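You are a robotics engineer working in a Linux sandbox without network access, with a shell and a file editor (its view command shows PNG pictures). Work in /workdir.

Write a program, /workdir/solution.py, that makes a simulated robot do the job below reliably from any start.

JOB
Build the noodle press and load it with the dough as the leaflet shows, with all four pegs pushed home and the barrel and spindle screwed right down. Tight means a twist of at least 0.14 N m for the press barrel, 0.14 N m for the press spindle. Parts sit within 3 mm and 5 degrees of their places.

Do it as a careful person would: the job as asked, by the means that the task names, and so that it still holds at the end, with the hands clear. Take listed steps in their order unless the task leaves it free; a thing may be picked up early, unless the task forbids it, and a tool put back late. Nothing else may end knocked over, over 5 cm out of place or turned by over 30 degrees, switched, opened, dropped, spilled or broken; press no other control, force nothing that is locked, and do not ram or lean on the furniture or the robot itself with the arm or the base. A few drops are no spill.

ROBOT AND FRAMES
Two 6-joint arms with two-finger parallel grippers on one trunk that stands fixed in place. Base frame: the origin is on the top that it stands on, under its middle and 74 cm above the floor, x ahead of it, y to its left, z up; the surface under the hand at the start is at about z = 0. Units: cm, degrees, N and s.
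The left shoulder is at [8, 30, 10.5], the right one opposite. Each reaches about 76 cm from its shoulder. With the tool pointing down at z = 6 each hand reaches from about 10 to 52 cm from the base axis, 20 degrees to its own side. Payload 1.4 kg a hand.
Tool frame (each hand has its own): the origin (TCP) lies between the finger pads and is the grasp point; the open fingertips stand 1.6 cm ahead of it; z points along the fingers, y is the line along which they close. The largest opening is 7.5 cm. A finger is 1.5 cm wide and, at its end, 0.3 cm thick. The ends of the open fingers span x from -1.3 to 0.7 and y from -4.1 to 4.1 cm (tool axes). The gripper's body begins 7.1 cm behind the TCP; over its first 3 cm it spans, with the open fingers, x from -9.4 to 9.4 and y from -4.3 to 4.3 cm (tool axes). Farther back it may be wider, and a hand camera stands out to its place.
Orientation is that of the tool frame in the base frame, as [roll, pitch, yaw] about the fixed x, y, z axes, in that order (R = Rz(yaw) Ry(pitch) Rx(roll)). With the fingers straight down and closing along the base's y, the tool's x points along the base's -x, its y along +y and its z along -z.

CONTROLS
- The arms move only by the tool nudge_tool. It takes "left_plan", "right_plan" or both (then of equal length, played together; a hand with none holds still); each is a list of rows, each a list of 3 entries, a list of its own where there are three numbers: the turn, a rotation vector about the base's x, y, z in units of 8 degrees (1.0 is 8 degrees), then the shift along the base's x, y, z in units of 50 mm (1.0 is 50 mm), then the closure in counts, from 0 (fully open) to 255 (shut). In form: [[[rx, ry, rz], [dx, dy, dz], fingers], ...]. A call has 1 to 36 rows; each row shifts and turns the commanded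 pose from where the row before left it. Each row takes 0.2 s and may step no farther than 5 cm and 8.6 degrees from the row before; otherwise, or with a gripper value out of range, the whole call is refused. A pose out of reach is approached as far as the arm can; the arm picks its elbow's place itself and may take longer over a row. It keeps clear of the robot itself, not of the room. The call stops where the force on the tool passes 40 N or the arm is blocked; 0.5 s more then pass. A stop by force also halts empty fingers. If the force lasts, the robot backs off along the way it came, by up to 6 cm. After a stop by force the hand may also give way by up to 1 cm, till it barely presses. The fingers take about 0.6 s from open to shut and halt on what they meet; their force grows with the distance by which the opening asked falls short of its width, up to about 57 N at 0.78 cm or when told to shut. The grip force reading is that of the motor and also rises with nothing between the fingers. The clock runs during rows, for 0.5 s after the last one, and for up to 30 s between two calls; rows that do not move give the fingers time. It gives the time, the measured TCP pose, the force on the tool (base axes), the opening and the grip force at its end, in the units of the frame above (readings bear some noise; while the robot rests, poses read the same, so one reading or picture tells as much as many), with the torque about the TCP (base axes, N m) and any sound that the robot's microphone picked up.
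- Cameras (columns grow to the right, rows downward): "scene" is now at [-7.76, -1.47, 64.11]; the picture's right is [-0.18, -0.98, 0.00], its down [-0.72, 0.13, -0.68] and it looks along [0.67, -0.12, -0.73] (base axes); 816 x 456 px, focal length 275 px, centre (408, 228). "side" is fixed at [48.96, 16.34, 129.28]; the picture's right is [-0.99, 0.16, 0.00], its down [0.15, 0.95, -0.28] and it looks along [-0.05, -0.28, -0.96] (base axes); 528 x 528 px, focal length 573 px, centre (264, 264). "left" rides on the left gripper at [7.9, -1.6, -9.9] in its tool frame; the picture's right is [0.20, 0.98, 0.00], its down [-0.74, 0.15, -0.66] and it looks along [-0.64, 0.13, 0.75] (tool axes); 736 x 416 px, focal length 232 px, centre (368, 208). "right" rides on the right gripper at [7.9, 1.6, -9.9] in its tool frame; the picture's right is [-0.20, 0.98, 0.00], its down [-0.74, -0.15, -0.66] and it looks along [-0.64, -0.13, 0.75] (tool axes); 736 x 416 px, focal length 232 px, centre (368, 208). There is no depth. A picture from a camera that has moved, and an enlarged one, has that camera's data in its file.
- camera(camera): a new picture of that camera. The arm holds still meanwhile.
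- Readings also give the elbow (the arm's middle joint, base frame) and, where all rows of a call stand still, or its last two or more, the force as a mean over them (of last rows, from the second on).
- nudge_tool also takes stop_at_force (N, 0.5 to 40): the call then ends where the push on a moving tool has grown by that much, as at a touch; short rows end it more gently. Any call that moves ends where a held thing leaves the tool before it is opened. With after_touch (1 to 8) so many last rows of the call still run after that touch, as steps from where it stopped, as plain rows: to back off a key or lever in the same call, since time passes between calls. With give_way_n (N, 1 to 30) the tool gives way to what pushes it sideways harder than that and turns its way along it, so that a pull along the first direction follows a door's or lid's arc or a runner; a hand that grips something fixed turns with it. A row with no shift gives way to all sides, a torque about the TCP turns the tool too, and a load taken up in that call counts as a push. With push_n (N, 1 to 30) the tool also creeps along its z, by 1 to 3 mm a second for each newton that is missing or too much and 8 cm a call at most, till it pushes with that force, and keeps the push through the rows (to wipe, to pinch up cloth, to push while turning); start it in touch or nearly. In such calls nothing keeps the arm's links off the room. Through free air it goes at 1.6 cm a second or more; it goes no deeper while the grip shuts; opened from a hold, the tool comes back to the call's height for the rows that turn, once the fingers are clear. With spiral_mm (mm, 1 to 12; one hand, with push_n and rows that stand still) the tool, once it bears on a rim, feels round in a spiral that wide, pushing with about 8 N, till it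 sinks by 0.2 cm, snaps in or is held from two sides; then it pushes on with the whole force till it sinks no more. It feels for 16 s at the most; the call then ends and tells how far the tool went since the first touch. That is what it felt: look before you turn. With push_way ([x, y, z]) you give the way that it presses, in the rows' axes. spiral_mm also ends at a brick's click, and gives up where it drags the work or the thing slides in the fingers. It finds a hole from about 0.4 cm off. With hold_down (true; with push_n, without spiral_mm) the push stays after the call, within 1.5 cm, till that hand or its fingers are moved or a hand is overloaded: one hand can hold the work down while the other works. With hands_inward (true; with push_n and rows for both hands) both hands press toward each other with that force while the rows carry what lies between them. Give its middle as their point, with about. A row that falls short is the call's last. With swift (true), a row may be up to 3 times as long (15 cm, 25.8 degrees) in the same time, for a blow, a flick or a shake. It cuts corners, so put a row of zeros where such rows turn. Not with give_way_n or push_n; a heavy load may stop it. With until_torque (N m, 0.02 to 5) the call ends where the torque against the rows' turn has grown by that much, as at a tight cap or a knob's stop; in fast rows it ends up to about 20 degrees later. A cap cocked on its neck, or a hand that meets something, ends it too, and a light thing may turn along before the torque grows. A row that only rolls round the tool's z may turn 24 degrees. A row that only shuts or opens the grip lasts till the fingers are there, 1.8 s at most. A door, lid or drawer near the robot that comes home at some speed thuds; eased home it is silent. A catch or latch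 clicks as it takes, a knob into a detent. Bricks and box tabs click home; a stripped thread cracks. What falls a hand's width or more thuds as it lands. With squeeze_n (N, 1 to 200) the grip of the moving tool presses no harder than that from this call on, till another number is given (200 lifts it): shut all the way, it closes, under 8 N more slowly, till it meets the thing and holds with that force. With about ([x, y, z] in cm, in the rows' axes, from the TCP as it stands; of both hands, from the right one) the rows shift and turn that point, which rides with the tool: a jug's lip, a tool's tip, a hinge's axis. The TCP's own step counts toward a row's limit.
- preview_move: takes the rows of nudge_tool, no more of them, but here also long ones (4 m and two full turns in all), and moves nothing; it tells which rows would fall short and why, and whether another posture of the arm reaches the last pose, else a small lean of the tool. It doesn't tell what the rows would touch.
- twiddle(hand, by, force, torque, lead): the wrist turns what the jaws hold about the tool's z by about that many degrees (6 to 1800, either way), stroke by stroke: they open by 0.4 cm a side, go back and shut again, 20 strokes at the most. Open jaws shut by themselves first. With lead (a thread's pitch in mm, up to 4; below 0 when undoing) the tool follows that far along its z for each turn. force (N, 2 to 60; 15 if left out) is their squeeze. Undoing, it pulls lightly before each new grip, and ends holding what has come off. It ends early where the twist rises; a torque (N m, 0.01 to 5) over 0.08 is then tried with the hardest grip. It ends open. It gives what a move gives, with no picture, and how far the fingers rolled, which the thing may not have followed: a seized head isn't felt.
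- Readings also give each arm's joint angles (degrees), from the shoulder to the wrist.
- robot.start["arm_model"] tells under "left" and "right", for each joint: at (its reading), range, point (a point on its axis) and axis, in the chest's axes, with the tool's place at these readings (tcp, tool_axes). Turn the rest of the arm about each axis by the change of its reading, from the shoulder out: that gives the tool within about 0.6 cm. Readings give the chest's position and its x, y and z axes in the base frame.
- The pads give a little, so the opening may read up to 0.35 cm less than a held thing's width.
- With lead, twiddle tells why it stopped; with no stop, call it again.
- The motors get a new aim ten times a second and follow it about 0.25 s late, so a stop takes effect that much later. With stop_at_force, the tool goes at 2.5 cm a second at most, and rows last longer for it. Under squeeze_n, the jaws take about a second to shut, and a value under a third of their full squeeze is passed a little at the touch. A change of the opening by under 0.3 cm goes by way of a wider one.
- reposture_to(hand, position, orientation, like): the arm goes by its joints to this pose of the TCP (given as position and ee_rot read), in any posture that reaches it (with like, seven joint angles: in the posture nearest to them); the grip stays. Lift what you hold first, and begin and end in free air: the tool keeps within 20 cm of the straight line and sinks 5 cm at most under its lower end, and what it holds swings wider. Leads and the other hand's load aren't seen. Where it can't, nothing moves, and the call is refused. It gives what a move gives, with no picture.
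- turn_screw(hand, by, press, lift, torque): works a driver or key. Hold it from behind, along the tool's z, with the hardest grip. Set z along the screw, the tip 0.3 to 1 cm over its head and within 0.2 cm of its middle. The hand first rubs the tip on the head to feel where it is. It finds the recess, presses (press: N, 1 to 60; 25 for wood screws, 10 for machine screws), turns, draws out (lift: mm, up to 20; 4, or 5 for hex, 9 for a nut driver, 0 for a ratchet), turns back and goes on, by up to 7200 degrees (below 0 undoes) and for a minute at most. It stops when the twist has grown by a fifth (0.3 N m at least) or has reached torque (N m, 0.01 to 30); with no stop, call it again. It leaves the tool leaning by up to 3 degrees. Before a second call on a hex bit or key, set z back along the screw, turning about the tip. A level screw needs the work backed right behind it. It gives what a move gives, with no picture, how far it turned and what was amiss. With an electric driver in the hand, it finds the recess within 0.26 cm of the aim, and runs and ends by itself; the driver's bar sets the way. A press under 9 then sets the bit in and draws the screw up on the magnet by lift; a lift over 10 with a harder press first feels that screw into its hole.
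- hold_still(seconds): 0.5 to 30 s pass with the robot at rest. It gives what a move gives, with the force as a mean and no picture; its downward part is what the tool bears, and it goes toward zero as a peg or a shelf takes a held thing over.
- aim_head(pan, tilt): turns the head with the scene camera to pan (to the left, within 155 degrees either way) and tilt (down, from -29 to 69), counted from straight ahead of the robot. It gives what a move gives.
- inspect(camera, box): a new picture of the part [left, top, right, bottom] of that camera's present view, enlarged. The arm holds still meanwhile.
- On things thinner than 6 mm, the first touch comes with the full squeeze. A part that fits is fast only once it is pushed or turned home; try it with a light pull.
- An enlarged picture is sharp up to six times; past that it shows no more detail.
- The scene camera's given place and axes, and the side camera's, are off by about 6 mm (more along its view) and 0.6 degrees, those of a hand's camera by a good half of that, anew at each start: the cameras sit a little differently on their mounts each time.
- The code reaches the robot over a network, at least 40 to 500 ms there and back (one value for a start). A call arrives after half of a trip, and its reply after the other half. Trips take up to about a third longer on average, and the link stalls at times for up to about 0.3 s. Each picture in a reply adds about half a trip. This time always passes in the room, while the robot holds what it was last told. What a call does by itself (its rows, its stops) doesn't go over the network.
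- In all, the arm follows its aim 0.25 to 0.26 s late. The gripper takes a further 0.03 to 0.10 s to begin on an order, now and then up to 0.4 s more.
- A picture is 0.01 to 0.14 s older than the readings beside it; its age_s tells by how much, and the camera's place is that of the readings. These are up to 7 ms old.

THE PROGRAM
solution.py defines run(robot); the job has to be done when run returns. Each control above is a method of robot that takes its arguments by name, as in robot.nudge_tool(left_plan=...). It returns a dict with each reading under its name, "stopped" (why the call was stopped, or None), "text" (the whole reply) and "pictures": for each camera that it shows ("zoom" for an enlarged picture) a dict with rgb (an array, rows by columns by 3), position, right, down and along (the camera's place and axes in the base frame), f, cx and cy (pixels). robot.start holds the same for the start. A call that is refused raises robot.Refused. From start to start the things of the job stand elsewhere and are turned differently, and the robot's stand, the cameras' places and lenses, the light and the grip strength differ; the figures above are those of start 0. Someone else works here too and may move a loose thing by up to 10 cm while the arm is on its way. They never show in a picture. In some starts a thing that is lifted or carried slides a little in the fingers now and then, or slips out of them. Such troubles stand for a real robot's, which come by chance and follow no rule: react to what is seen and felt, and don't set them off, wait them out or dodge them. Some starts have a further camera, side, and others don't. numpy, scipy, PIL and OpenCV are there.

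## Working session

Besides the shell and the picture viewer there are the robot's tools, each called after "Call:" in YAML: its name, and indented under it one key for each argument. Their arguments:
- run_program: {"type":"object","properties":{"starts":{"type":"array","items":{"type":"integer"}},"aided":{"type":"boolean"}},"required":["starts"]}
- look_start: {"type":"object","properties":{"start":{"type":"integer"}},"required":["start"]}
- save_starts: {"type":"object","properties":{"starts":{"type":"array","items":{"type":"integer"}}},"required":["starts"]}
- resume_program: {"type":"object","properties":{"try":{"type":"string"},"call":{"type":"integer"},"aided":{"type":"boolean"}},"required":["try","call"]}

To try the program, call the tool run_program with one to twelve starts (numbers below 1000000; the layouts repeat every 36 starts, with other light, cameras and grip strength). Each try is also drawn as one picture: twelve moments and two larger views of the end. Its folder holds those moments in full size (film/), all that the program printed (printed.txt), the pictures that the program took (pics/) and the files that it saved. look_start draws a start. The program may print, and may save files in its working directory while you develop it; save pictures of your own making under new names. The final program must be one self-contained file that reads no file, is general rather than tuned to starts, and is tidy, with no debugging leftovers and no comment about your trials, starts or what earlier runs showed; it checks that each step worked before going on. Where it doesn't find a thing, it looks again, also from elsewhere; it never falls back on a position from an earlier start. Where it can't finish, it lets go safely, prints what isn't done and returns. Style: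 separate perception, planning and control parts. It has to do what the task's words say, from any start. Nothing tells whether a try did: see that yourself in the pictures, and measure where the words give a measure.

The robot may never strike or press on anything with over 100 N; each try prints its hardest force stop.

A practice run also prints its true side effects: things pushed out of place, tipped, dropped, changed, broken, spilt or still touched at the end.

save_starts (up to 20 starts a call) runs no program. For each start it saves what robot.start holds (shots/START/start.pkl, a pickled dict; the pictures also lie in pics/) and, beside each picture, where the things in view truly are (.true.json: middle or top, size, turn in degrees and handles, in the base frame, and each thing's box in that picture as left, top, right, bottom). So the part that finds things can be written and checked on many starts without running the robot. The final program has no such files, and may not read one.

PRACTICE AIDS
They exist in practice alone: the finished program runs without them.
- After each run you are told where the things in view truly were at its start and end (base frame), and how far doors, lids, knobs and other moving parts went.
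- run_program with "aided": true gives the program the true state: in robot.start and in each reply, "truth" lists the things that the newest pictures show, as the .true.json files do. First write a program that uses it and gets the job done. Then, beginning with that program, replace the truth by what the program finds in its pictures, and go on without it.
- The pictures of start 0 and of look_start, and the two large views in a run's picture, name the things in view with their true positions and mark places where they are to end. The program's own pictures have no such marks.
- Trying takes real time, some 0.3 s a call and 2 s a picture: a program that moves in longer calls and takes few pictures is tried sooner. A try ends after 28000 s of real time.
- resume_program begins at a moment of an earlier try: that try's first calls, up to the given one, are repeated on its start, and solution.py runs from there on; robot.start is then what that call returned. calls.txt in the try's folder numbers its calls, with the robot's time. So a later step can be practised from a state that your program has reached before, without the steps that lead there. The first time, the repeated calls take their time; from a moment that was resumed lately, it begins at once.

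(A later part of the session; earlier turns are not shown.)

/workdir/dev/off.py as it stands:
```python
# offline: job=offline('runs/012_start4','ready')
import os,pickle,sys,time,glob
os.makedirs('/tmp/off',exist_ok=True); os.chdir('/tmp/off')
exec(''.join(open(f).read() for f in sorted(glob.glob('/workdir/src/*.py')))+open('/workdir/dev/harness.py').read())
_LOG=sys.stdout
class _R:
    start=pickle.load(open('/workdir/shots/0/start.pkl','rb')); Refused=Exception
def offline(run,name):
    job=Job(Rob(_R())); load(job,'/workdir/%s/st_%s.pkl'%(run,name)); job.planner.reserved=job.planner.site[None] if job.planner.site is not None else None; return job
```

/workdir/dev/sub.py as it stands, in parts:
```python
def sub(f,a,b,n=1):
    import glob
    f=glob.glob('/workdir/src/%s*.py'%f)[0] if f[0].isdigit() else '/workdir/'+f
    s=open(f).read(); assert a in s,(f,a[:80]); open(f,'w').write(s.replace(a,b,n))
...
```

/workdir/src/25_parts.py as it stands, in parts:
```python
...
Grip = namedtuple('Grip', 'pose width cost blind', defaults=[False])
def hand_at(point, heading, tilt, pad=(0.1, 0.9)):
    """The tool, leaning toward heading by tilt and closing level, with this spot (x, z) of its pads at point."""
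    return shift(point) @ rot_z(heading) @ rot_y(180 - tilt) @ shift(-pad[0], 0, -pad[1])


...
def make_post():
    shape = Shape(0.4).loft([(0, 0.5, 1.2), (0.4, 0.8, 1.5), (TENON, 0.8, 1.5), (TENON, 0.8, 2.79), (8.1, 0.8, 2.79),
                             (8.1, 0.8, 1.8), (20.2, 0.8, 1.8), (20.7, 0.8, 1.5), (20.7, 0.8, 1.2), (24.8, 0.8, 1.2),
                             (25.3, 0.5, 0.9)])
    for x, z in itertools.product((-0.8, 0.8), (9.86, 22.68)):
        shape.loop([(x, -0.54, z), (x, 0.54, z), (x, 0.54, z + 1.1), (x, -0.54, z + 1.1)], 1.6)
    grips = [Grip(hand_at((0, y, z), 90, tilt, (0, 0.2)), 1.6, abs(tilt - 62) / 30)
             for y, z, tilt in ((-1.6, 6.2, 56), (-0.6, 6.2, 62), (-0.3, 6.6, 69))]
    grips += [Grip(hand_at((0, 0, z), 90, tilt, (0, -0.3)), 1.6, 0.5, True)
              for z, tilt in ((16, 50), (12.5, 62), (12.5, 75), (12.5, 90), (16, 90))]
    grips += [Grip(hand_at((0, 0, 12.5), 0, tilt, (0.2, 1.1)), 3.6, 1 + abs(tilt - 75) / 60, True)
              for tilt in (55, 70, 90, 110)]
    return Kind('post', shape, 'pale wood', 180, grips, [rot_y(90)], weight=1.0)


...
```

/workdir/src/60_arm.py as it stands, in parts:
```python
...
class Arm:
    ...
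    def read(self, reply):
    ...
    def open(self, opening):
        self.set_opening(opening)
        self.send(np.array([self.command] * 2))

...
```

```bash
cd /workdir; cat src/40_eyes.py; cat dev/r1.py dev/harness.py dev/b.sh dev/dry.py
```

```text
# ======================================================================
# Perception: looking with the robot's cameras
# ======================================================================

def camera_pose(picture):
    T = shift(picture['position'])
    T[:3, :3] = Rotation.from_matrix(np.c_[picture['right'], picture['down'], picture['along']]).as_matrix()
    return T


def stitch(wide, tiles, zoom):
    """One large picture from a wide one and enlarged parts of it."""
    size = tuple(np.round(np.array(wide['rgb'].shape[1::-1]) * zoom).astype(int))
    rgb = cv2.resize(wide['rgb'], size, interpolation=cv2.INTER_CUBIC)
    cx, cy, f = wide['cx'] * zoom, wide['cy'] * zoom, wide['f'] * zoom
    for tile in tiles:
        k = tile['f'] / f
        M = np.array([[k, 0, tile['cx'] - 0.5 - k * (cx - 0.5)], [0, k, tile['cy'] - 0.5 - k * (cy - 0.5)]])
        cv2.warpAffine(tile['rgb'], M, size, rgb, cv2.INTER_LINEAR | cv2.WARP_INVERSE_MAP, cv2.BORDER_TRANSPARENT)
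    return {'rgb': rgb, 'f': f, 'cx': cx, 'cy': cy}


class Eyes:
    """Keeps the world and the arms' models up to date with what the cameras show."""
    SEEN = 0.45
    NEAR = 30.0      # a hand's camera finds things up to so far away

    def __init__(self, robot, world, arms):
        self.robot, self.world, self.arms = robot, world, arms
        self.scene = None      # the scene camera; the head stays where it is, so its pose is learnt once
        self.lenses = {}       # each camera's latest view

    def picture(self, camera):
        return self.robot.camera(camera=camera)['pictures'][camera]

    def enlarged(self, camera, view, low, high):
        """An enlarged picture that takes in these corners (pixels) of a camera's view."""
        size = view.size * np.clip(np.max((high - low) / view.size), 0.17, 1.0)
        corner = np.clip((low + high - size) / 2, 0, view.size - size)
        box = [int(round(value)) for value in np.r_[corner, corner + size]]
        return self.robot.inspect(camera=camera, box=box)['pictures']['zoom']

    def arm_covers(self, without=None):
        covers = [(arm_shape(arm.model, arm.q), ORIGIN, 0.4) for arm in self.arms if arm is not without]
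        return covers + [(ARM_FEET, ORIGIN, 0.3)]

    def survey(self, area=TABLE):
        """A sharp view of an area of the table by the scene camera."""
        wide = self.picture('scene')
        self.scene = self.scene or Estimate(camera_pose(wide))
        view = self.lenses['scene'] = View(wide, self.scene)
        pixels = view.project(np.r_[grid(*area, 2.0), [(52, np.clip(y, *area[:, 1]), 26) for y in (0, 60)]])
        low, high = np.clip([pixels.min(0), pixels.max(0)], 0, view.size)
        zoom = 8 / 3
        tile = view.size / zoom
        xs, ys = (np.linspace(a, max(a, b - t), int(np.ceil((b - a) / t))) for a, b, t in zip(low, high, tile))
        tiles = [self.enlarged('scene', view, np.array(corner), corner + tile) for corner in itertools.product(xs, ys)]
        return View(stitch(wide, tiles, zoom), self.scene, self.arm_covers())

    def sights(self, view, estimates):
        """A sight for each thing whose middle is in view; estimates maps things to their poses."""
        pairs = [(thing.shape, estimate) for thing, estimate in estimates.items()]
        sights = {}
        for thing, estimate in estimates.items():
            points = apply(estimate.T, thing.shape.vertices())
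            if np.any(view.inside(view.project(points), -150) & (view.local(points)[:, 2] > 3)):
                sights[thing] = Sight(view, thing.shape, estimate, [pair for pair in pairs if pair[1] is not estimate])
        return sights

    def map_table(self, view):
        """Finds trays and parts, and settles the scene camera's pose by all of them together."""
        finder = Finder(view, self.world)
        finder.find_trays()
        finder.find(KIT)
        for thing in self.world.things:
            thing.cov = resting_spread(self.world, thing, 2, 8)
        self.scene.cov = spread(0.3, 0.3)
        fit(list(self.sights(view, {thing: thing for thing in self.world.things}).values()))
        for estimate in self.world.things + [self.scene]:
            estimate.cov = None
        return self.blind_spots(finder)

    def review_table(self):
        """Looks the table over anew; gives the spots on it that the scene camera doesn't show."""
        finder = Finder(self.survey(), self.world)
        finder.review()
        finder.find(self.world.missing())
        return self.blind_spots(finder)

    def blind_spots(self, finder):
        spots = grid(*TABLE, 2.5) + UP
        spots = spots[Obstacles(self.world.bodies()).gap(spots[:, None]) > 0.5]
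        return spots, ~finder.shows(spots)

    def search_near(self, arm):
        """Looks for the missing parts with a hand's camera."""
        views = self.hand_views(arm)
        self.place_camera(arm, views)
        eye = views[0].eye[:2]
        area = np.clip([eye - self.NEAR, eye + self.NEAR], *TABLE)
        Finder(views[0], self.world).find(self.world.missing(), area)

    def near_sight(self, arm, q, spots):
        """Which spots a hand's camera would show from close by, with the arm in a posture."""
        camera = Estimate(arm.model.tool(q) @ arm.model.mount)
        covers = [(shape, T, 0.0) for shape, T in self.world.bodies()] + [(hand_shape(OPEN), arm.model.tool(q), 0.5)]
        view = self.lenses[arm.side].seen_from(camera, covers)
        view.riders = []
        shown = (view.inside(view.project(spots), 30) & (view.local(spots)[:, 2] > 3)
                 & (np.linalg.norm(spots[:, :2] - view.eye[:2], axis=1) < self.NEAR - 3))
        shown[shown] = ~view.covered(spots[shown])
        return shown

    def calibrate_fingers(self, arm):
        """Learns how the hand camera sits from its picture of the open fingers."""
        mount = Estimate(arm.model.mount, spread(0.3, 0.3))
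        sight = Sight(View(self.picture(arm.side), mount), finger_outline(), Estimate(ORIGIN))
        align([sight], mount)
        quality, = fit([sight], (0.3, 0.15, 0.1), {mount: arm.model.mount})
        if quality > self.SEEN:
            arm.model.mount = mount.T
        return quality > self.SEEN

    def hand_views(self, arm, focus=None):
        """The hand camera's view, and an enlarged one of the points of focus."""
        camera, back = arm.model.camera(arm.q), inverse(arm.model.mount)
        riders = [(hand_shape(arm.opening), back, 0.12)]
        views = [View(self.picture(arm.side), camera, self.arm_covers(arm), riders)]
        self.lenses[arm.side] = views[0]
        if focus is not None:
            pixels = views[0].project(focus)
            picture = self.enlarged(arm.side, views[0], pixels.min(0) - 25, pixels.max(0) + 25)
            views.append(View(picture, camera, views[0].covers, riders))
        return views

    def measure_held(self, arm, views):
        """Corrects where the held part sits in the hand; gives how well the views show it."""
        held, to_tool = arm.held, inverse(arm.tool)
        covers = [(thing.shape, to_tool @ thing.T, 0.1) for thing in self.world.things]
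        sights = [Sight(view.seen_from(Estimate(arm.model.mount), covers), held.shape, held) for view in views]
        quality = locate(sights, held, spread((1, 3, 1), (0.25, 0.06, 0.25)), spread((3, 12, 5), (0.7, 0.15, 0.7)),
                         (0.35, 0.18, 0.09), 0.62)
        for view in views:
            view.riders.append((held.shape, inverse(arm.model.mount) @ held.T, 0.1))
        return quality

    def place_camera(self, arm, views, loose=()):
        """Fits the hand camera to the known things, and teaches the arm's model; loose things don't count."""
        camera = views[0].camera
        start, doubt = camera.T, camera.cov
        for press in filter(self.world.is_press, self.world.things):
            press.T = level(shift(-press.T[2, 3] * UP) @ press.T)
        best = None
        for wide in (False, True):
            estimates = {thing: Estimate(thing.T, resting_spread(self.world, thing, 0.2, 0.7))
                         for thing in self.world.things}
            for thing in loose:
                if thing and (wide or not self.world.is_press(thing)):
                    estimates[thing].cov = resting_spread(self.world, thing, 1.0, 8)
            by_view = [self.sights(view, estimates) for view in views]
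            camera.T, camera.cov = start, 4 * doubt
            if wide:
                align(list(by_view[0].values()), camera)
            camera.cov = doubt
            sights = [sight for sights in by_view for sight in sights.values()]
            fit(sights, (0.5, 0.25, 0.1), {camera: start})
            weight = sum(sight.weights.sum() for sight in sights)
            quality = sum(sight.weights @ sight.support for sight in sights) / (weight + 10)
            if best is None or quality > best[0]:
                best = quality, camera.T, camera.cov, estimates, by_view
            if quality > 0.62:
                break
        quality, camera.T, camera.cov, estimates, by_view = best
        if quality > 0.35:
            arm.model.learn(arm.q, camera)
        else:
            camera.T = start
        camera.cov = None
        return quality, estimates

    def measure(self, thing, views, doubt, wide_doubt):
        """Corrects a thing's pose if the views show it; gives how well they do."""
        estimate = Estimate(thing.T)
        others = [(other.shape, other) for other in self.world.things if other is not thing]
        sights = [Sight(view, thing.shape, estimate, others) for view in views]
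        quality = locate(sights, estimate, doubt, wide_doubt, (0.4, 0.2, 0.09), 0.66)
        if quality > self.SEEN:
            thing.T = estimate.T
        return quality

    def look(self, arm, thing=None, focus=None):
        """Looks with a hand's camera; tells whether it shows the held part, and the thing if one is given."""
        views = self.views = self.hand_views(arm, focus)
        if arm.held and self.measure_held(arm, views) < 0.3:
            return False
        quality, estimates = self.place_camera(arm, views, [thing])
        if not thing:
            return bool(arm.held) or quality > self.SEEN
        before, thing.T = thing.T, estimates[thing].T
        turn = 45 if thing.kind is SPINDLE else min(15, 80 / thing.kind.bulk)
        near = (0.2, 0.8) if self.world.is_press(thing) else (0.4, 3)
        if self.measure(thing, views, resting_spread(self.world, thing, *near),
                        resting_spread(self.world, thing, 0.8, turn)) > self.SEEN:
            return True
        thing.T = before
        return False

    def look_at_seat(self, arm, seat, doubt, wide_doubt):
        """Measures a part on the press; gives how well the pictures show it, and its pose in the base's frame."""
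        press, place = self.world.one(BASE), self.world.seated[seat]
        part = Thing(seat.kind, press.T @ place)
        views = self.views = self.hand_views(arm, apply(part.T, part.shape.vertices()) if seat.kind.bulk < 12 else None)
        self.place_camera(arm, views, [press])
        self.measure(press, views, spread((0.15, 0.15, 0.8), (0.2, 0.2, 0.06)), spread((0.2, 0.2, 2), (0.5, 0.5, 0.1)))
        part.T = press.T @ place
        self.world.set_seat(seat, None)
        quality = self.measure(part, views, doubt, wide_doubt)
        self.world.set_seat(seat, place)
        return quality, inverse(press.T) @ part.T
LAST=14; Job.TRIES=3
def run(robot):
    job=Job(Rob(robot))
    try:
        at=resume(job)
        if not at:
            job.get_ready(); dump(job,'ready'); at='ready'
        if at=='ready':
            job.insist(job.place_base); dump(job,'base')
        job.planner.reserved=job.planner.site[None]
        for k,seat in enumerate(LEAFLET_ORDER[:LAST]):
            if seat not in job.world.seated:
                job.insist(job.fit_part,seat); dump(job,'s%02d'%k); at='s%02d'%k
            if at=='s%02d'%k:
                if seat.kind is PEG: log('HOME',job.insist(job.push_home,seat)); dump(job,'t%02d'%k)
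                if seat.kind in TURNING_GRIPS: job.insist(job.screw_down,seat); dump(job,'t%02d'%k)
    except Exception: log(_tb.format_exc()); print(_tb.format_exc()[-200:])


# ---- dev harness ----
import pickle as _pk, time as _tm, os as _os, traceback as _tb, builtins as _bi
np.set_printoptions(precision=2,suppress=True,linewidth=220)
cv2.setNumThreads(1)
_LOG=open('log.txt','w'); _T0=_tm.time(); _ST=dict(calls=0,time=0,last=None,pic=0)
def log(*a): _LOG.write('#%d t%.0f '%(_ST['calls'],_ST['time'])+' '.join(('%.2f'%x if isinstance(x,(float,np.floating)) else str(x)) for x in a)+'\n'); _LOG.flush()
def ps(T): return '(%.2f %.2f %.2f y%.1f t%.1f)'%(*T[:3,3],yaw_of(T),tilt_of(T))
def dv(A,B): s=step_between(A,B); return '[%.2f %.2f %.2f | %.1f %.1f %.1f]'%(*s[3:],*(s[:3]/RAD))
class Rob:
    def __init__(s,r): s.r=r; s.start=r.start; s.Refused=r.Refused; _ST['last']=r.start; _ST['time']=r.start['time']
    def __getattr__(s,n):
        def f(**k):
            out=getattr(s.r,n)(**k); _ST['calls']+=1
            if 'time' in out: _ST['time']=out['time']
            if 'left_position' in out: _ST['last']=out
            if out.get('truth'): _ST['truth']=out['truth']
            if out.get('stopped'): log('STOPPED',out['stopped'])
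            snd=[l for l in out.get('text','').split('\n') if 'sound' in l.lower() or 'hear' in l.lower()]
            snd+=[l for l in out.get('text','').split('\n') if l and not l.startswith(('left_','right_','time','chest','head','left joints allow','right joints allow','{'))]
            if snd and n=='nudge_tool': log('TEXT',snd)
            return out
        return f
def wrapm(cls,name,after=None,before=None):
    f=getattr(cls,name)
    def g(self,*a,**k):
        if before: before(self,*a,**k)
        t=_tm.process_time(); r=f(self,*a,**k)
        if after: after(self,r,_tm.process_time()-t,*a,**k)
        return r
    setattr(cls,name,g)
def _fl(self,r,dt,postures,pace=1.0,free=True,**k):
    L=_ST['last']; log('   mv',self.side[0],'free' if free else 'CONT',ps(self.tool),'miss',dv(self.model.tool(self.aim),self.tool),'F',L[self.side+'_wrist_force'],'M',L[self.side+'_wrist_torque'],'op %.2f'%self.opening,k or '')
wrapm(Arm,'follow',_fl)
wrapm(Arm,'shut',lambda s,r,dt,*a: log('   shut',s.side,a,s.opening,_ST['last'][s.side+'_finger_force']))
_FITS=[]; _fit0=fit
def fit(sights,*a,**k):
    r=_fit0(sights,*a,**k); _FITS.extend(sights); del _FITS[:-300]; return r
def overlay(name,views):
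    ims=[]
    for v in views:
        im=v.rgb.copy(); last={}
        for s in _FITS:
            if s.view.rgb is v.rgb and hasattr(s,'points'): last[(id(s.shape),)+tuple(np.round(s.pose.T[:2,3]/3))]=s
        for s in last.values():
            if len(s.points):
                for p,w in zip(s.view.project(apply(s.pose.T,s.points)),s.support): cv2.circle(im,(int(p[0]*16),int(p[1]*16)),8,(0,255,0) if w>.5 else (255,0,255),-1,cv2.LINE_AA,4)
        ims.append(im)
    cv2.imwrite(name+'.jpg',np.concatenate(ims,1)[...,::-1],[cv2.IMWRITE_JPEG_QUALITY,92])
def _lb(self,arm,thing=None,*a,**k): _ST['b']=(arm.tool,thing.T if thing else None,arm.held.T if arm.held else None); _ST['q']=[]
def _la(self,r,dt,arm,thing=None,*a,**k):
    b=_ST['b']; n='k%04d'%_ST['calls']
    log('  LOOK',n,arm.side,r,'q',' '.join(_ST['q']),'tool',dv(b[0],arm.tool),(thing.kind.name+dv(b[1],thing.T)) if thing else '',('held '+dv(b[2],arm.held.T)) if arm.held and b[2] is not None else '','cpu %.1f'%dt)
    overlay(n,self.views)
wrapm(Eyes,'look',_la,_lb)
for _n in ('measure_held','place_camera','measure'):
    wrapm(Eyes,_n,(lambda n: lambda s,r,dt,*a,**k: _ST.setdefault('q',[]).append('%s=%.2f'%(n[-4:],r[0] if isinstance(r,tuple) else r)))(_n))
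wrapm(Eyes,'calibrate_fingers',lambda s,r,dt,arm: log('  fingers',arm.side,r,dv(ArmModel(arm.side).mount,arm.model.mount)))
wrapm(Finder,'find',lambda s,r,dt,*a,**k: log('  FOUND',[(t.kind.name,ps(t.T)) for t in r] if len(r)<6 else len(r),'cpu %.1f'%dt))
def _mv(s,m,dt,*a): log(' PLAN',m.arm.side,m.part.kind.name,ps(m.part.T),'cost %.1f'%m.cost,'grip',[g is m.take.grip for g in m.part.kind.grips].index(True),'tool tilt %.0f head %.0f'%(180-tilt_of(m.take.tool),azimuth(-m.take.tool[:3,0]+m.take.tool[:3,2])),'put',ps(m.put) if m.put is not None else None,'cpu %.1f'%dt)
wrapm(Planner,'next_move',_mv); wrapm(Planner,'move_off_site',_mv)
wrapm(Planner,'choose_site',lambda s,r,dt: log(' SITE',ps(s.site),'cpu %.1f'%dt))
wrapm(Room,'route',lambda s,r,dt,*a,**k: log('   route',len(r),'cpu %.1f'%dt) if len(r)>2 else None)
_KINDS={k.name:k for k in list(KIT)+[FRAME_TRAY,FITTINGS_TRAY]}
def dump(job,name):
    th=lambda t:(t.kind.name,t.T)
    d=dict(things=[th(t) for t in job.world.things],site=job.planner.site,scene=job.eyes.scene.T if job.eyes.scene else None,calls=_ST['calls'],seated=[(s.name,T) for s,T in job.world.seated.items()],
      arms=[dict({k:v for k,v in vars(a).items() if isinstance(v,(np.ndarray,int,float,bool))},model={k:v for k,v in vars(a.model).items() if k!='linkage'},held=th(a.held) if a.held else None,grip=tuple(a.grip) if a.grip else None) for a in job.arms])
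    _pk.dump({n:(v.rgb.shape,v.f,v.centre) for n,v in job.eyes.lenses.items()},open('lenses.pkl','wb'))
    _pk.dump(d,open('st_%s.pkl'%name,'wb')); log('STATE',name,'real %.0f'%(_tm.time()-_T0))
def load(job,path):
    d=_pk.load(open(path,'rb')); mk=lambda t:Thing(_KINDS[t[0]],t[1])
    job.world.things[:]=[mk(t) for t in d['things']]; job.planner.site=d['site']; job.eyes.scene=Estimate(d['scene']); _ST['calls']=d['calls']
    for n,T in d['seated']: job.world.set_seat([s for s in LEAFLET_ORDER if s.name==n][0],T)
    S0=_pk.load(open(_os.path.dirname(path)+'/lenses.pkl','rb')) if _os.path.exists(_os.path.dirname(path)+'/lenses.pkl') else {}
    for n,(sh,f,c) in S0.items(): job.eyes.lenses[n]=View(dict(rgb=np.zeros(sh,np.uint8),f=f,cx=c[0]+.5,cy=c[1]+.5),None)
    for a,x in zip(job.arms,d['arms']):
        vars(a.model).update(x.pop('model')); h=x.pop('held'); g=x.pop('grip'); vars(a).update(x); a.held=mk(h) if h else None; a.grip=Grip(*g) if g else None; pass
def resume(job):
    "finds the saved state whose arm postures are those of robot.start"
    import glob
    if job.robot.start['time']<1: return None
    start=_os.getcwd().split('_start')[-1].split('_')[0]; best=[]
    for f in glob.glob('/workdir/runs/*_start%s*/st_*.pkl'%start):
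        d=_pk.load(open(f,'rb')); best.append((round(sum(np.abs(a.q-x['q']).max() for a,x in zip(job.arms,d['arms'])),1),f))
    e,f=min(best); load(job,f); log('RESUMED',f,e); return f.split('st_')[-1][:-4]
wrapm(Job,'note',lambda s,r,dt,e: log('MISHAP',type(e).__name__,e,' < '.join(f.name for f in _tb.extract_tb(e.__traceback__)[::-1] if f.name!='g')))
wrapm(Finder,'review',lambda s,r,dt: log('  REVIEW missing',[k.name for k in s.world.missing()],'cpu %.1f'%dt) or cv2.imwrite('v%04d.jpg'%_ST['calls'],s.view.rgb[...,::-1]))
wrapm(Arm,'shake_loose',lambda s,r,dt: log('   mv shake',dv(s.model.tool(s.aim),s.tool),'off %.2f'%s.off(s.model.tool(s.aim))))
def _se(s,r,dt,arm,seat,*a): n='k%04d'%_ST['calls']; log('  CHECK',n,seat.name,'q',' '.join(_ST['q'][-3:]),dv(s.world.seated[seat],r[1]),ps(r[1])); overlay(n,s.views)
wrapm(Eyes,'look_at_seat',_se)
wrapm(Builder,'noted',lambda s,r,dt,*a: log('STROKE',*a,'w',s.stroke_width))
wrapm(Builder,'push_in',lambda s,r,dt,f: log(' PUSHED',f.seat.name,r,'dist',f.distance()))
wrapm(Builder,'wiggle',lambda s,r,dt,f,d: log(' WIGGLE',f.seat.name,d,'dist',f.distance()))
wrapm(Planner,'move_along',lambda s,m,dt,way: log(' PLAN base',m.arm.side,'cost',m.cost,len(m.put),'of',len(way),'tilt %.0f'%(180-tilt_of(m.take.tool)),ps(way[0]),ps(way[-1]),'cpu %.1f'%dt))
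#!/bin/sh
# builds solution.py from src, the harness and a dev script
cd /workdir; cat src/*.py dev/harness.py "$@" > solution.py; python -c "import ast;ast.parse(open('/workdir/solution.py').read())"
exec(open('/workdir/dev/off.py').read())
import json
NAMES={'press base':BASE,'press post':POST,'steel bowl':BOWL,'press bed':BED,'noodle die':DIE,'rice dough':DOUGH,'press plunger':PLUNGER,'press beam':BEAM,'press peg':PEG,'press barrel':BARREL,'press spindle':SPINDLE,'fittings tray':FITTINGS_TRAY,'frame tray':FRAME_TRAY}
def truth_world(s):
    seen={}
    for f in glob.glob('/workdir/shots/%d/pics/*.true.json'%s):
        for t in json.load(open(f))['things']:
            if t['name'] in NAMES: seen[(t['name'],tuple(t['centre']))]=t
    out=[]
    for t in seen.values():
        k=NAMES[t['name']]; T=shift(t['centre'])@rot_z(t['yaw'])@shift(-k.shape.middle())
        if k not in KIT: T[2,3]=0
        out.append(Thing(k,T))
    return out
def fresh(s):
    job=Job(Rob(_R())); job.world.things[:]=truth_world(s)
    for a in job.arms: a.q=a.aim=Planner.PARK.copy()
    return job
def dry(s):
    global _LOG
    _LOG=open('/dev/null','w')
    job=fresh(s); P=job.planner; W=job.world; out=[]; t=time.process_time()
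    miss=dict(W.missing())
    try:
        P.choose_site(); out.append(ps(P.site)[:-6]+' cpu%.0f'%(time.process_time()-t))
        for _ in range(12):
            way=P.way_for_base(); mv,tn=distance_between(way[0],way[-1]); arrived=mv<1.5 and tn<6
            ob=P.in_the_way(way[:1] if arrived else way)
            if ob: m=P.move_off_site(ob[0]); ob[0].T=m.put; out.append('off:'+ob[0].kind.name)
            elif arrived: break
            else: m=P.move_along(way); W.one(BASE).T=m.put[-1]; out.append('base%s%.0f'%(m.arm.side[0],m.cost))
        P.site=W.one(BASE).T; P.reserved=P.site[None]
        for seat in LEAFLET_ORDER:
            txt=seat.kind.name[:4]
            if W.all(seat.kind):
                for _ in range(4):
                    m=P.move_to_seat(seat); txt+=m.arm.side[0].upper()+'%.0f'%m.cost
                    if m.put is None: W.things.remove(m.part); break
                    m.part.T=m.put
            W.set_seat(seat,seat.pose)
            if seat.kind is PEG: a,h=P.pinch_for(seat); txt+='p%.0f'%total(h)
            if seat.kind in TURNING_GRIPS: u=P.turning_for(seat); txt+='t%.0f/%.0f'%(u.span,u.cost)
            out.append(txt)
    except Stuck as e: out.append('STUCK '+str(e))
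    print(s,[k.name for k in miss] or '',' '.join(out),'cpu %.0f'%(time.process_time()-t),flush=True)
if __name__=='__main__':
    for s in sys.argv[1:]: dry(int(s))
```

```bash
cd /workdir; export OMP_NUM_THREADS=1; cat > /tmp/e.py <<'EOF'
exec(open('/workdir/dev/sub.py').read())
sub('25',"""    grips = [Grip(hand_at((0, y, z), 90, tilt, (0, 0.2)), 1.6, abs(tilt - 62) / 30)
             for y, z, tilt in ((-1.6, 6.2, 56), (-0.6, 6.2, 62), (-0.3, 6.6, 69))]""",
"""    grips = [Grip(hand_at((0, y, z), 90, tilt, (0, 0.2)), 1.6, abs(tilt - 62) / 30)
             for y, z, tilt in ((-1.8, 7.0, 60), (-1.8, 6.3, 60), (-1.7, 6.8, 65), (-1.5, 6.6, 70))]""")
EOF
python /tmp/e.py; dev/b.sh dev/r1.py; cat dev/sub.py dev/off.py dev/l.sh; tail -3 runs/025_start4/calls.txt; grep -n STATE runs/025_start4/log.txt
```

```text
def sub(f,a,b,n=1):
    import glob
    f=glob.glob('/workdir/src/%s*.py'%f)[0] if f[0].isdigit() else '/workdir/'+f
    s=open(f).read(); assert a in s,(f,a[:80]); open(f,'w').write(s.replace(a,b,n))
def cut(f,a,b,new):
    "replaces from marker a up to (not including) marker b; b None = end of file"
    import glob
    f=glob.glob('/workdir/src/%s*.py'%f)[0] if f[0].isdigit() else '/workdir/'+f
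    s=open(f).read(); i=s.index(a); j=s.index(b,i+1) if b else len(s); open(f,'w').write(s[:i]+new+s[j:])
# offline: job=offline('runs/012_start4','ready')
import os,pickle,sys,time,glob
os.makedirs('/tmp/off',exist_ok=True); os.chdir('/tmp/off')
exec(''.join(open(f).read() for f in sorted(glob.glob('/workdir/src/*.py')))+open('/workdir/dev/harness.py').read())
_LOG=sys.stdout
class _R:
    start=pickle.load(open('/workdir/shots/0/start.pkl','rb')); Refused=Exception
def offline(run,name):
    job=Job(Rob(_R())); load(job,'/workdir/%s/st_%s.pkl'%(run,name)); job.planner.reserved=job.planner.site[None] if job.planner.site is not None else None; return job
#!/bin/sh
# dev/l.sh RUN_START [from-regex] : log without the plain moves
sed -n "/${2:-STATE ready\\|RESUMED}/,\$p" /workdir/runs/$1/log.txt | grep -v "${3:-  mv \\|  route\\|shut}" | cut -c1-${4:-190}
796 1615.9 s inspect
797 1616.4 s inspect
798 1616.9 s inspect
118:#761 t1559 STATE s08 real 521
140:#782 t1602 STATE s09 real 558
```

Call:
resume_program:
  try: "025_start4"
  call: 782

```text
start 4: the program ran to its end; ended at 1770 s after 78 calls; force stops 0; side effects: np beam is still touched; picture: runs/027_start4/film.png
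truly, at the start (base frame, cm): press base middle [53.3, 17.3, 1.6], turned -162.0 degrees; press post middle [48.8, 48.6, 13.3], turned -92.0 degrees; press post middle [48.6, 39.6, 13.3], turned -92.0 degrees; steel bowl middle [24.0, 1.1, 2.2], turned -81.0 degrees; press bed middle [26.7, 20.9, 1.3], turned 180.0 degrees; noodle die middle [8.6, -7.6, 0.8], turned 124.0 degrees; rice dough middle [29.4, -43.2, 1.4], turned -40.0 degrees; press plunger middle [41.4, -40.4, 2.4], turned -23.0 degrees; press beam middle [25.3, 45.3, 1.5], turned 81.0 degrees; press peg middle [25.6, -22.6, 1.4], turned 88.0 degrees; press peg middle [25.1, -29.7, 1.4], turned -65.0 degrees; press peg middle [23.7, -16.9, 1.4], turned 31.0 degrees; press peg middle [5.2, -16.1, 0.9], turned -92.0 degrees; press barrel middle [30.7, -22.5, 3.6], turned -90.0 degrees; press spindle middle [41.7, -27.1, 4.4], turned -136.0 degrees; fittings tray middle [32.2, -22.5, 1.6], turned -90.0 degrees
truly, at the end (base frame, cm): press base middle [37.7, 5.3, 1.6], turned -91.0 degrees; press post middle [37.5, -2.7, 13.4], turned -92.0 degrees; press post middle [37.9, 13.3, 13.4], turned 88.0 degrees; steel bowl middle [37.6, 5.3, 5.0], turned -56.0 degrees; press bed middle [37.7, 5.3, 10.1], turned -92.0 degrees; rice dough middle [37.7, 5.6, 13.7], turned -105.0 degrees; press plunger middle [37.6, 5.3, 17.5], turned -45.0 degrees; press beam middle [37.5, 5.2, 28.4], turned -92.0 degrees; press peg middle [25.6, -22.6, 1.4], turned 88.0 degrees; press peg middle [37.4, -2.8, 11.5], turned 88.0 degrees; press peg middle [37.9, 13.3, 11.5], turned -92.0 degrees; press peg middle [5.2, -16.1, 0.9], turned -92.0 degrees; press barrel middle [37.7, 5.3, 13.7], turned -17.0 degrees; press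 spindle middle [41.7, -27.1, 4.4], turned -136.0 degrees; frame tray middle [37.7, 44.4, 1.4], turned -92.0 degrees; press leaflet middle [59.5, -20.0, 13.3], turned -90.0 degrees
(job,'s%02d'%k); at='s%02d'%k
    ~~~~~~~~~~^^^^^^^^^^^^^^^^^^^
  File "solution.py", line 2726, in insist
    raise Stuck(str(trouble))
<run_path>.Stuck: the beam and its place are not both in sight
```

```bash
cd /workdir; dev/l.sh 027_start4 RESUMED "route" 230 | head -80
```

```text
#782 t1602 RESUMED /workdir/runs/025_start4/st_s09.pkl 0.40
#782 t1602  PLAN left beam (25.77 44.68 0.43 y81.3 t0.3) cost 5.9 grip 0 tool tilt 15 head 81 put (16.50 14.00 0.00 y80.0 t0.0) cpu 0.5
#783 t1608    mv r free (29.01 -43.45 34.26 y150.1 t130.8) miss [0.02 0.16 -0.23 | 0.3 0.4 -0.0] F [-0.1, 0.1, -0.4] M [-0.03, -0.02, -0.03] op 3.02 
#784 t1612    mv l free (25.98 45.78 7.05 y-97.9 t164.4) miss [-0.02 -0.40 0.31 | -0.3 0.3 0.8] F [0.7, 0.2, 0.6] M [-0.01, 0.02, -0.01] op 5.98 
#785 t1612   LOOK k0785 left True q mera=0.75 sure=0.84 tool [0.05 -0.06 -0.08 | 0.2 -0.2 -0.0] beam[-0.02 0.02 0.03 | -0.1 -0.0 0.3]  cpu 0.1
#786 t1615    mv l free (25.95 45.37 4.20 y-98.8 t164.6) miss [0.10 -0.15 0.03 | 0.1 0.0 -0.4] F [-0.2, -0.1, 0.0] M [0.0, -0.03, 0.01] op 5.98 
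#787 t1617    mv shake [-0.05 -0.18 0.05 | -0.2 0.1 -0.1] off 0.20
#788 t1620    mv shake [0.05 0.04 -0.03 | 0.2 -0.0 -0.0] off 0.07
#789 t1622    mv l free (25.80 45.01 2.55 y-98.4 t164.6) miss [0.01 -0.07 -0.01 | 0.0 0.0 -0.0] F [-0.4, -0.2, 0.1] M [0.0, 0.02, 0.0] op 5.98 
#790 t1624    shut left (200.0,) 4.18 50.10
#791 t1626    mv l free (25.76 44.86 4.97 y-98.2 t164.4) miss [-0.03 -0.18 0.04 | -0.2 0.0 0.2] F [0.1, -0.1, -2.1] M [0.03, 0.0, 0.0] op 4.18 
#793 t1638    mv l free (16.43 13.47 5.05 y80.1 t164.8) miss [0.00 -0.30 0.45 | 0.2 -0.2 0.1] F [1.4, 0.0, -0.4] M [0.01, 0.0, 0.0] op 4.18 
#794 t1638   LOOK k0794 left True q held=0.83 mera=0.71 tool [0.02 -0.11 -0.08 | -0.1 0.0 -0.1]  held [0.03 -0.02 0.01 | 0.3 -0.2 0.3] cpu 0.1
#795 t1640    mv l free (16.40 13.63 2.87 y80.7 t164.5) miss [-0.06 -0.07 0.02 | 0.1 0.1 0.3] F [0.6, -0.2, -1.9] M [0.03, 0.02, 0.01] op 4.18 
#796 t1642    mv l CONT (16.38 13.63 2.09 y80.9 t164.4) miss [-0.07 -0.06 0.17 | 0.2 -0.1 0.5] F [0.2, -0.5, 0.7] M [-0.26, 0.1, -0.01] op 4.18 
#797 t1643    mv l CONT (16.39 13.64 2.07 y80.9 t164.2) miss [-0.08 -0.07 0.13 | 0.3 -0.1 0.5] F [0.3, 0.8, 4.0] M [-0.2, 0.12, 0.03] op 4.18 
#799 t1648    mv l free (16.22 12.36 6.43 y80.7 t164.4) miss [-0.00 -0.17 0.04 | 0.2 -0.2 0.3] F [0.3, 1.5, -0.4] M [0.01, 0.0, 0.0] op 5.98 
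#799 t1648  PLAN right beam (16.50 14.00 0.00 y-100.0 t0.0) cost 2.6 grip 12 tool tilt 50 head 80 put None cpu 0.0
#800 t1654    mv l free (28.91 42.21 34.99 y-150.3 t129.9) miss [-0.02 -0.32 0.49 | -0.6 -0.6 0.6] F [-0.1, 1.1, 1.6] M [0.01, 0.03, -0.01] op 5.98 
#801 t1660    mv r free (15.66 9.86 5.01 y-99.5 t130.1) miss [-0.13 -0.13 -0.08 | -0.1 -0.1 0.4] F [0.5, -1.2, 0.0] M [-0.01, 0.01, -0.03] op 6.01 
#802 t1660   LOOK k0802 right True q mera=0.79 sure=0.83 tool [0.05 0.02 -0.01 | 0.2 -0.1 -0.1] beam[-0.02 -0.21 -0.02 | 0.4 -0.0 0.9]  cpu 0.1
#803 t1662    mv r free (16.23 11.72 3.27 y-99.3 t129.8) miss [0.07 -0.07 -0.05 | -0.2 0.0 -0.1] F [0.4, -1.8, -0.6] M [-0.02, 0.02, -0.03] op 6.01 
#804 t1664    mv r free (16.41 13.06 2.34 y-99.5 t129.4) miss [0.05 0.00 0.08 | 0.3 0.0 -0.3] F [0.9, -0.8, 0.0] M [-0.01, -0.01, 0.03] op 6.01 
#805 t1666    shut right (200.0,) 4.18 49.90
#806 t1668    mv r free (16.36 13.32 4.83 y-99.2 t129.4) miss [-0.02 0.17 0.15 | 0.3 -0.2 -0.3] F [0.2, -0.8, -2.2] M [0.0, 0.01, -0.04] op 4.18 
#807 t1673    mv r free (38.19 3.98 29.59 y-91.0 t129.7) miss [-0.04 -0.15 0.00 | 0.1 -0.2 0.1] F [-2.1, -1.6, -2.4] M [0.02, -0.05, 0.0] op 4.18 
#809 t1673   LOOK k0809 right False q held=0.77 mera=0.14 sure=0.00 tool [0.00 0.00 0.00 | 0.0 0.0 0.0] base[0.00 0.00 0.00 | 0.0 0.0 0.0] held [-0.05 0.01 0.01 | -0.0 0.2 -0.4] cpu 0.2
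#809 t1673 MISHAP Mishap the beam and its place are not both in sight line_up < insert < fit_part < insist
#810 t1676    mv r free (38.06 -0.23 31.88 y-90.1 t129.0) miss [-0.03 -0.03 0.63 | 0.7 -0.7 0.0] F [-0.2, 0.6, -1.0] M [-0.03, -0.02, -0.03] op 4.18 
#811 t1682    mv r free (13.04 2.88 5.11 y-100.5 t128.9) miss [0.13 0.00 0.27 | 0.6 -0.2 -0.1] F [1.3, 0.4, -0.6] M [-0.02, 0.0, 0.02] op 4.18 
#812 t1682   LOOK k0812 right True q held=0.75 mera=0.79 tool [-0.03 0.03 -0.07 | 0.4 -0.1 -0.0]  held [0.00 0.00 0.00 | -0.0 0.0 -0.0] cpu 0.1
#813 t1684    mv r free (12.77 2.93 2.98 y-100.6 t129.6) miss [-0.15 0.05 -0.17 | -0.0 0.1 0.2] F [0.2, 0.2, -1.1] M [0.02, -0.01, 0.02] op 4.18 
#814 t1686    mv r CONT (12.81 2.97 2.28 y-100.6 t129.2) miss [-0.11 0.09 0.05 | 0.3 0.1 0.3] F [0.0, -0.4, 0.4] M [-0.24, 0.01, 0.01] op 4.18 
#815 t1687    mv r CONT (12.78 2.98 2.30 y-100.6 t129.2) miss [-0.15 0.06 0.01 | 0.2 0.1 0.3] F [-0.3, -0.9, 2.3] M [-0.33, 0.01, 0.06] op 4.18 
#817 t1691    mv r free (12.44 -0.72 5.04 y-100.7 t129.8) miss [0.12 -0.18 -0.18 | -0.2 0.2 0.2] F [0.1, 0.2, 0.2] M [0.07, 0.01, 0.01] op 5.98 
#818 t1697    mv r free (29.11 -43.69 34.20 y150.4 t130.6) miss [0.15 -0.07 -0.29 | 0.2 0.3 0.2] F [0.6, 0.4, -0.3] M [0.0, -0.04, -0.05] op 5.98 
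#825 t1697   REVIEW missing [] cpu 0.3
#825 t1697   FOUND [] cpu 0.0
#825 t1697  PLAN right beam (13.00 3.50 0.00 y80.0 t0.0) cost 6.6 grip 12 tool tilt 50 head 80 put None cpu 0.0
#826 t1706    mv r free (12.21 -0.68 5.04 y-99.7 t129.9) miss [-0.09 -0.17 -0.05 | 0.1 -0.1 0.2] F [0.2, 0.8, 0.3] M [0.01, 0.01, 0.02] op 5.98 
#827 t1706   LOOK k0827 right True q mera=0.80 sure=0.82 tool [0.04 0.02 -0.01 | 0.0 0.0 -0.2] beam[-0.09 0.17 -0.01 | 0.3 -0.1 0.1]  cpu 0.1
#828 t1709    mv r free (12.64 1.66 3.28 y-99.4 t129.7) miss [0.08 -0.02 -0.06 | -0.1 -0.5 -0.1] F [-0.7, 0.1, 0.1] M [-0.03, -0.01, 0.0] op 5.98 
#829 t1711    mv r free (12.83 2.93 2.28 y-99.3 t129.5) miss [0.05 -0.01 0.01 | 0.1 -0.5 -0.1] F [0.2, -0.8, 0.1] M [-0.01, 0.0, -0.03] op 5.98 
#830 t1713    shut right (200.0,) 4.18 49.90
#831 t1715    mv r free (12.77 3.17 4.92 y-99.8 t129.2) miss [-0.03 0.13 0.24 | 0.6 0.3 0.5] F [-0.3, -0.7, -1.4] M [0.01, 0.0, -0.02] op 4.18 
#832 t1720    mv r free (38.31 4.02 29.45 y-91.2 t130.0) miss [0.07 -0.04 -0.09 | -0.1 0.0 0.1] F [2.7, 1.9, -0.2] M [0.0, 0.03, -0.01] op 4.18 
#834 t1720   LOOK k0834 right False q held=0.78 mera=0.00 sure=0.00 tool [0.00 0.00 0.00 | 0.0 0.0 0.0] base[0.00 0.00 0.00 | 0.0 0.0 0.0] held [-0.05 0.03 -0.04 | -0.2 0.2 0.2] cpu 0.1
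#834 t1720 MISHAP Mishap the beam and its place are not both in sight line_up < insert < fit_part < insist
#835 t1724    mv r free (38.14 0.45 31.48 y-90.0 t129.4) miss [-0.09 -0.09 0.63 | 0.6 -0.8 0.2] F [1.9, 0.3, -0.2] M [-0.04, 0.0, -0.06] op 4.18 
#836 t1729    mv r free (12.93 2.85 4.98 y-99.1 t129.3) miss [0.03 -0.01 0.21 | 0.3 -0.4 0.1] F [0.4, 0.3, -2.2] M [-0.01, 0.02, 0.04] op 4.18 
#837 t1729   LOOK k0837 right True q held=0.75 mera=0.79 tool [-0.05 0.03 -0.08 | 0.3 -0.0 0.0]  held [0.00 0.01 0.00 | -0.1 0.1 -0.1] cpu 0.1
#838 t1731    mv r free (12.88 2.82 3.10 y-99.7 t129.2) miss [-0.03 -0.04 0.02 | 0.4 -0.1 -0.0] F [-0.1, 0.0, -0.5] M [-0.02, 0.0, -0.01] op 4.18 
#839 t1733    mv r CONT (12.89 2.97 2.25 y-99.8 t129.7) miss [-0.03 0.11 0.09 | 0.0 0.1 0.1] F [-0.4, -0.3, -1.5] M [0.02, -0.01, 0.0] op 4.18 
#840 t1734    mv r CONT (12.98 2.96 2.22 y-99.7 t129.4) miss [0.06 0.06 0.01 | 0.1 -0.0 0.0] F [0.2, -1.4, 0.2] M [0.18, -0.08, -0.03] op 4.18 
#842 t1738    mv r free (12.24 -0.58 5.10 y-99.3 t129.7) miss [-0.06 -0.02 -0.06 | -0.0 -0.1 0.3] F [-0.7, -0.9, -0.6] M [0.05, 0.01, 0.03] op 5.98 
#843 t1743    mv r free (29.06 -43.68 34.37 y150.8 t130.2) miss [0.11 -0.07 -0.11 | -0.4 0.1 0.1] F [-0.2, 0.3, -0.5] M [-0.01, -0.04, 0.0] op 5.98 
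#850 t1743   REVIEW missing [] cpu 0.3
#850 t1743   FOUND [] cpu 0.0
#850 t1743  PLAN right beam (13.00 3.50 0.00 y80.0 t0.0) cost 9.1 grip 12 tool tilt 50 head 80 put None cpu 0.0
#851 t1753    mv r free (12.31 -0.59 5.03 y-99.3 t129.8) miss [0.02 -0.08 -0.06 | 0.2 -0.3 0.4] F [0.1, 0.4, 0.0] M [-0.02, -0.04, 0.02] op 5.98 
#852 t1753   LOOK k0852 right True q mera=0.80 sure=0.83 tool [0.00 0.02 0.00 | 0.1 -0.0 -0.1] beam[0.02 0.16 -0.01 | 0.3 -0.0 0.0]  cpu 0.1
#853 t1756    mv r free (12.58 1.52 3.25 y-99.5 t130.1) miss [-0.10 -0.14 -0.08 | -0.3 -0.1 0.2] F [-0.1, 0.6, -0.3] M [-0.04, 0.03, 0.0] op 5.98 
#854 t1758    mv shake [0.07 -0.07 -0.04 | -0.1 0.1 -0.2] off 0.12
#855 t1760    mv r free (12.88 2.83 2.30 y-100.1 t129.9) miss [-0.01 -0.09 0.03 | -0.1 0.1 -0.0] F [0.4, -1.2, 0.1] M [0.02, -0.01, 0.01] op 5.98 
#856 t1762    shut right (200.0,) 4.18 49.90
#857 t1764    mv r free (13.08 3.24 4.88 y-100.1 t129.1) miss [0.16 0.21 0.19 | 0.6 -0.2 -0.3] F [0.0, 0.1, -3.6] M [0.06, -0.01, -0.02] op 4.18 
#858 t1769    mv r free (38.19 3.83 29.75 y-91.3 t129.9) miss [-0.06 -0.12 0.19 | 0.1 -0.3 -0.2] F [-1.2, 0.3, -2.3] M [-0.01, -0.03, -0.04] op 4.18 
#860 t1769   LOOK k0860 right False q held=0.79 mera=0.24 sure=0.00 tool [0.00 0.00 0.00 | 0.0 0.0 0.0] base[0.00 0.00 0.00 | 0.0 0.0 0.0] held [-0.02 0.04 -0.04 | -0.2 0.0 -0.2] cpu 0.2
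#860 t1769 MISHAP Mishap the beam and its place are not both in sight line_up < insert < fit_part < insist
#860 t1769 Traceback (most recent call last):
  File "solution.py", line 2857, in run
    job.insist(job.fit_part,seat); dump(job,'s%02d'%k); at='s%02d'%k
    ~~~~~~~~~~^^^^^^^^^^^^^^^^^^^
  File "solution.py", line 2726, in insist
    raise Stuck(str(trouble))
<run_path>.Stuck: the beam and its place are not both in sight
```

View /workdir/runs/027_start4/film.png

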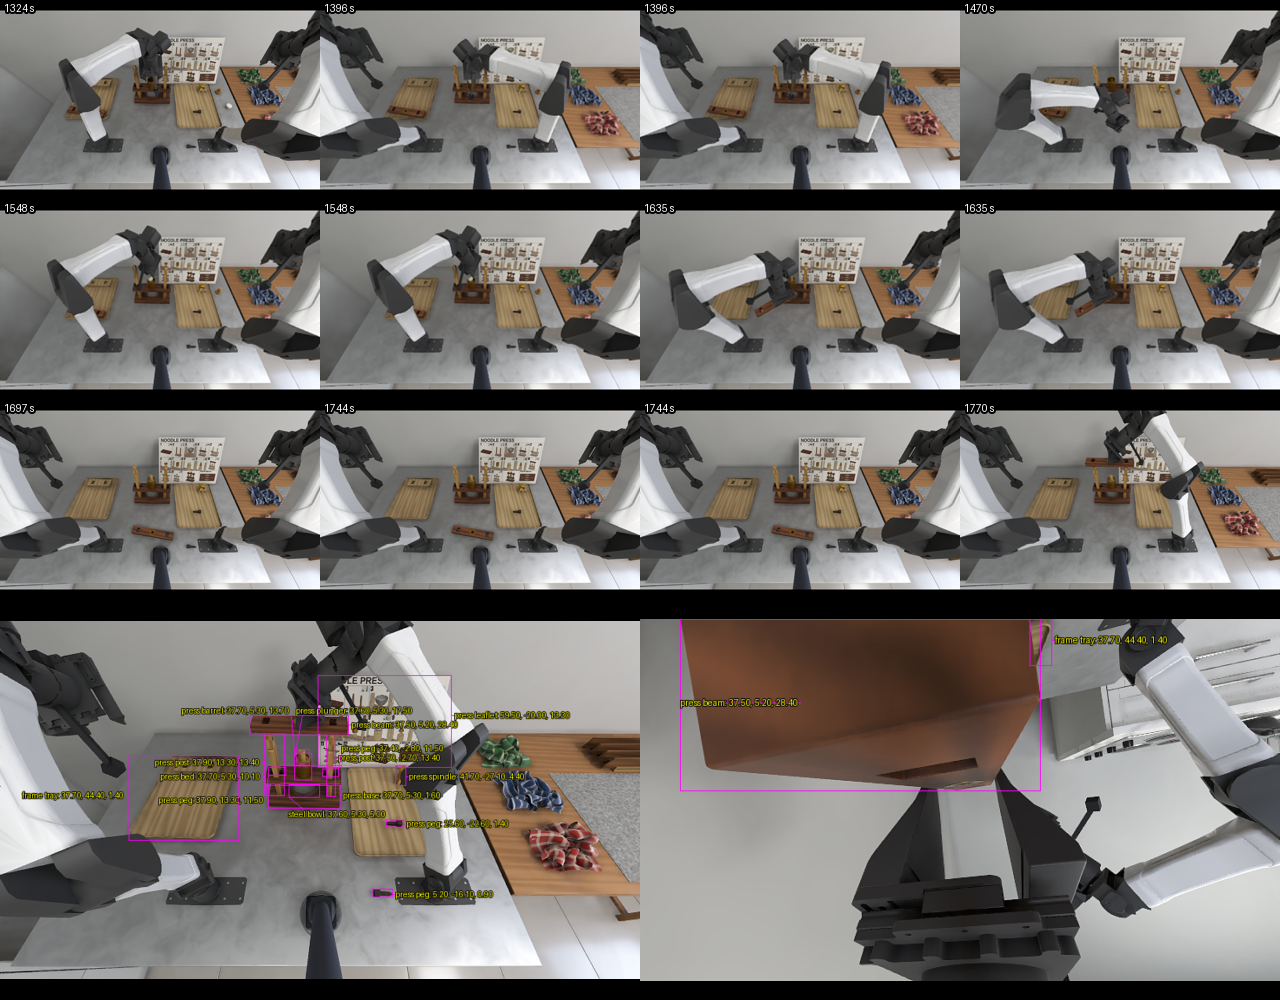

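```bash
cd /workdir; cat dev/k.py; python dev/k.py 027_start4 809 834
```

```text
import sys,cv2,numpy as np
run=sys.argv[1]; sc=1.0; ims=[]
for n in sys.argv[2:]:
    if n[0]=='x': sc=float(n[1:]); continue
    im=cv2.imread('/workdir/runs/%s/%s'%(run,('k%04d.jpg'%int(n)) if n.isdigit() else n)); ims.append(im)
w=max(i.shape[1] for i in ims); ims=[np.pad(i,((0,0),(0,w-i.shape[1]),(0,0))) for i in ims]
cv2.imwrite('/workdir/pics/a.jpg',cv2.resize(np.concatenate(ims),None,fx=sc,fy=sc,interpolation=cv2.INTER_AREA),[1,90])
```

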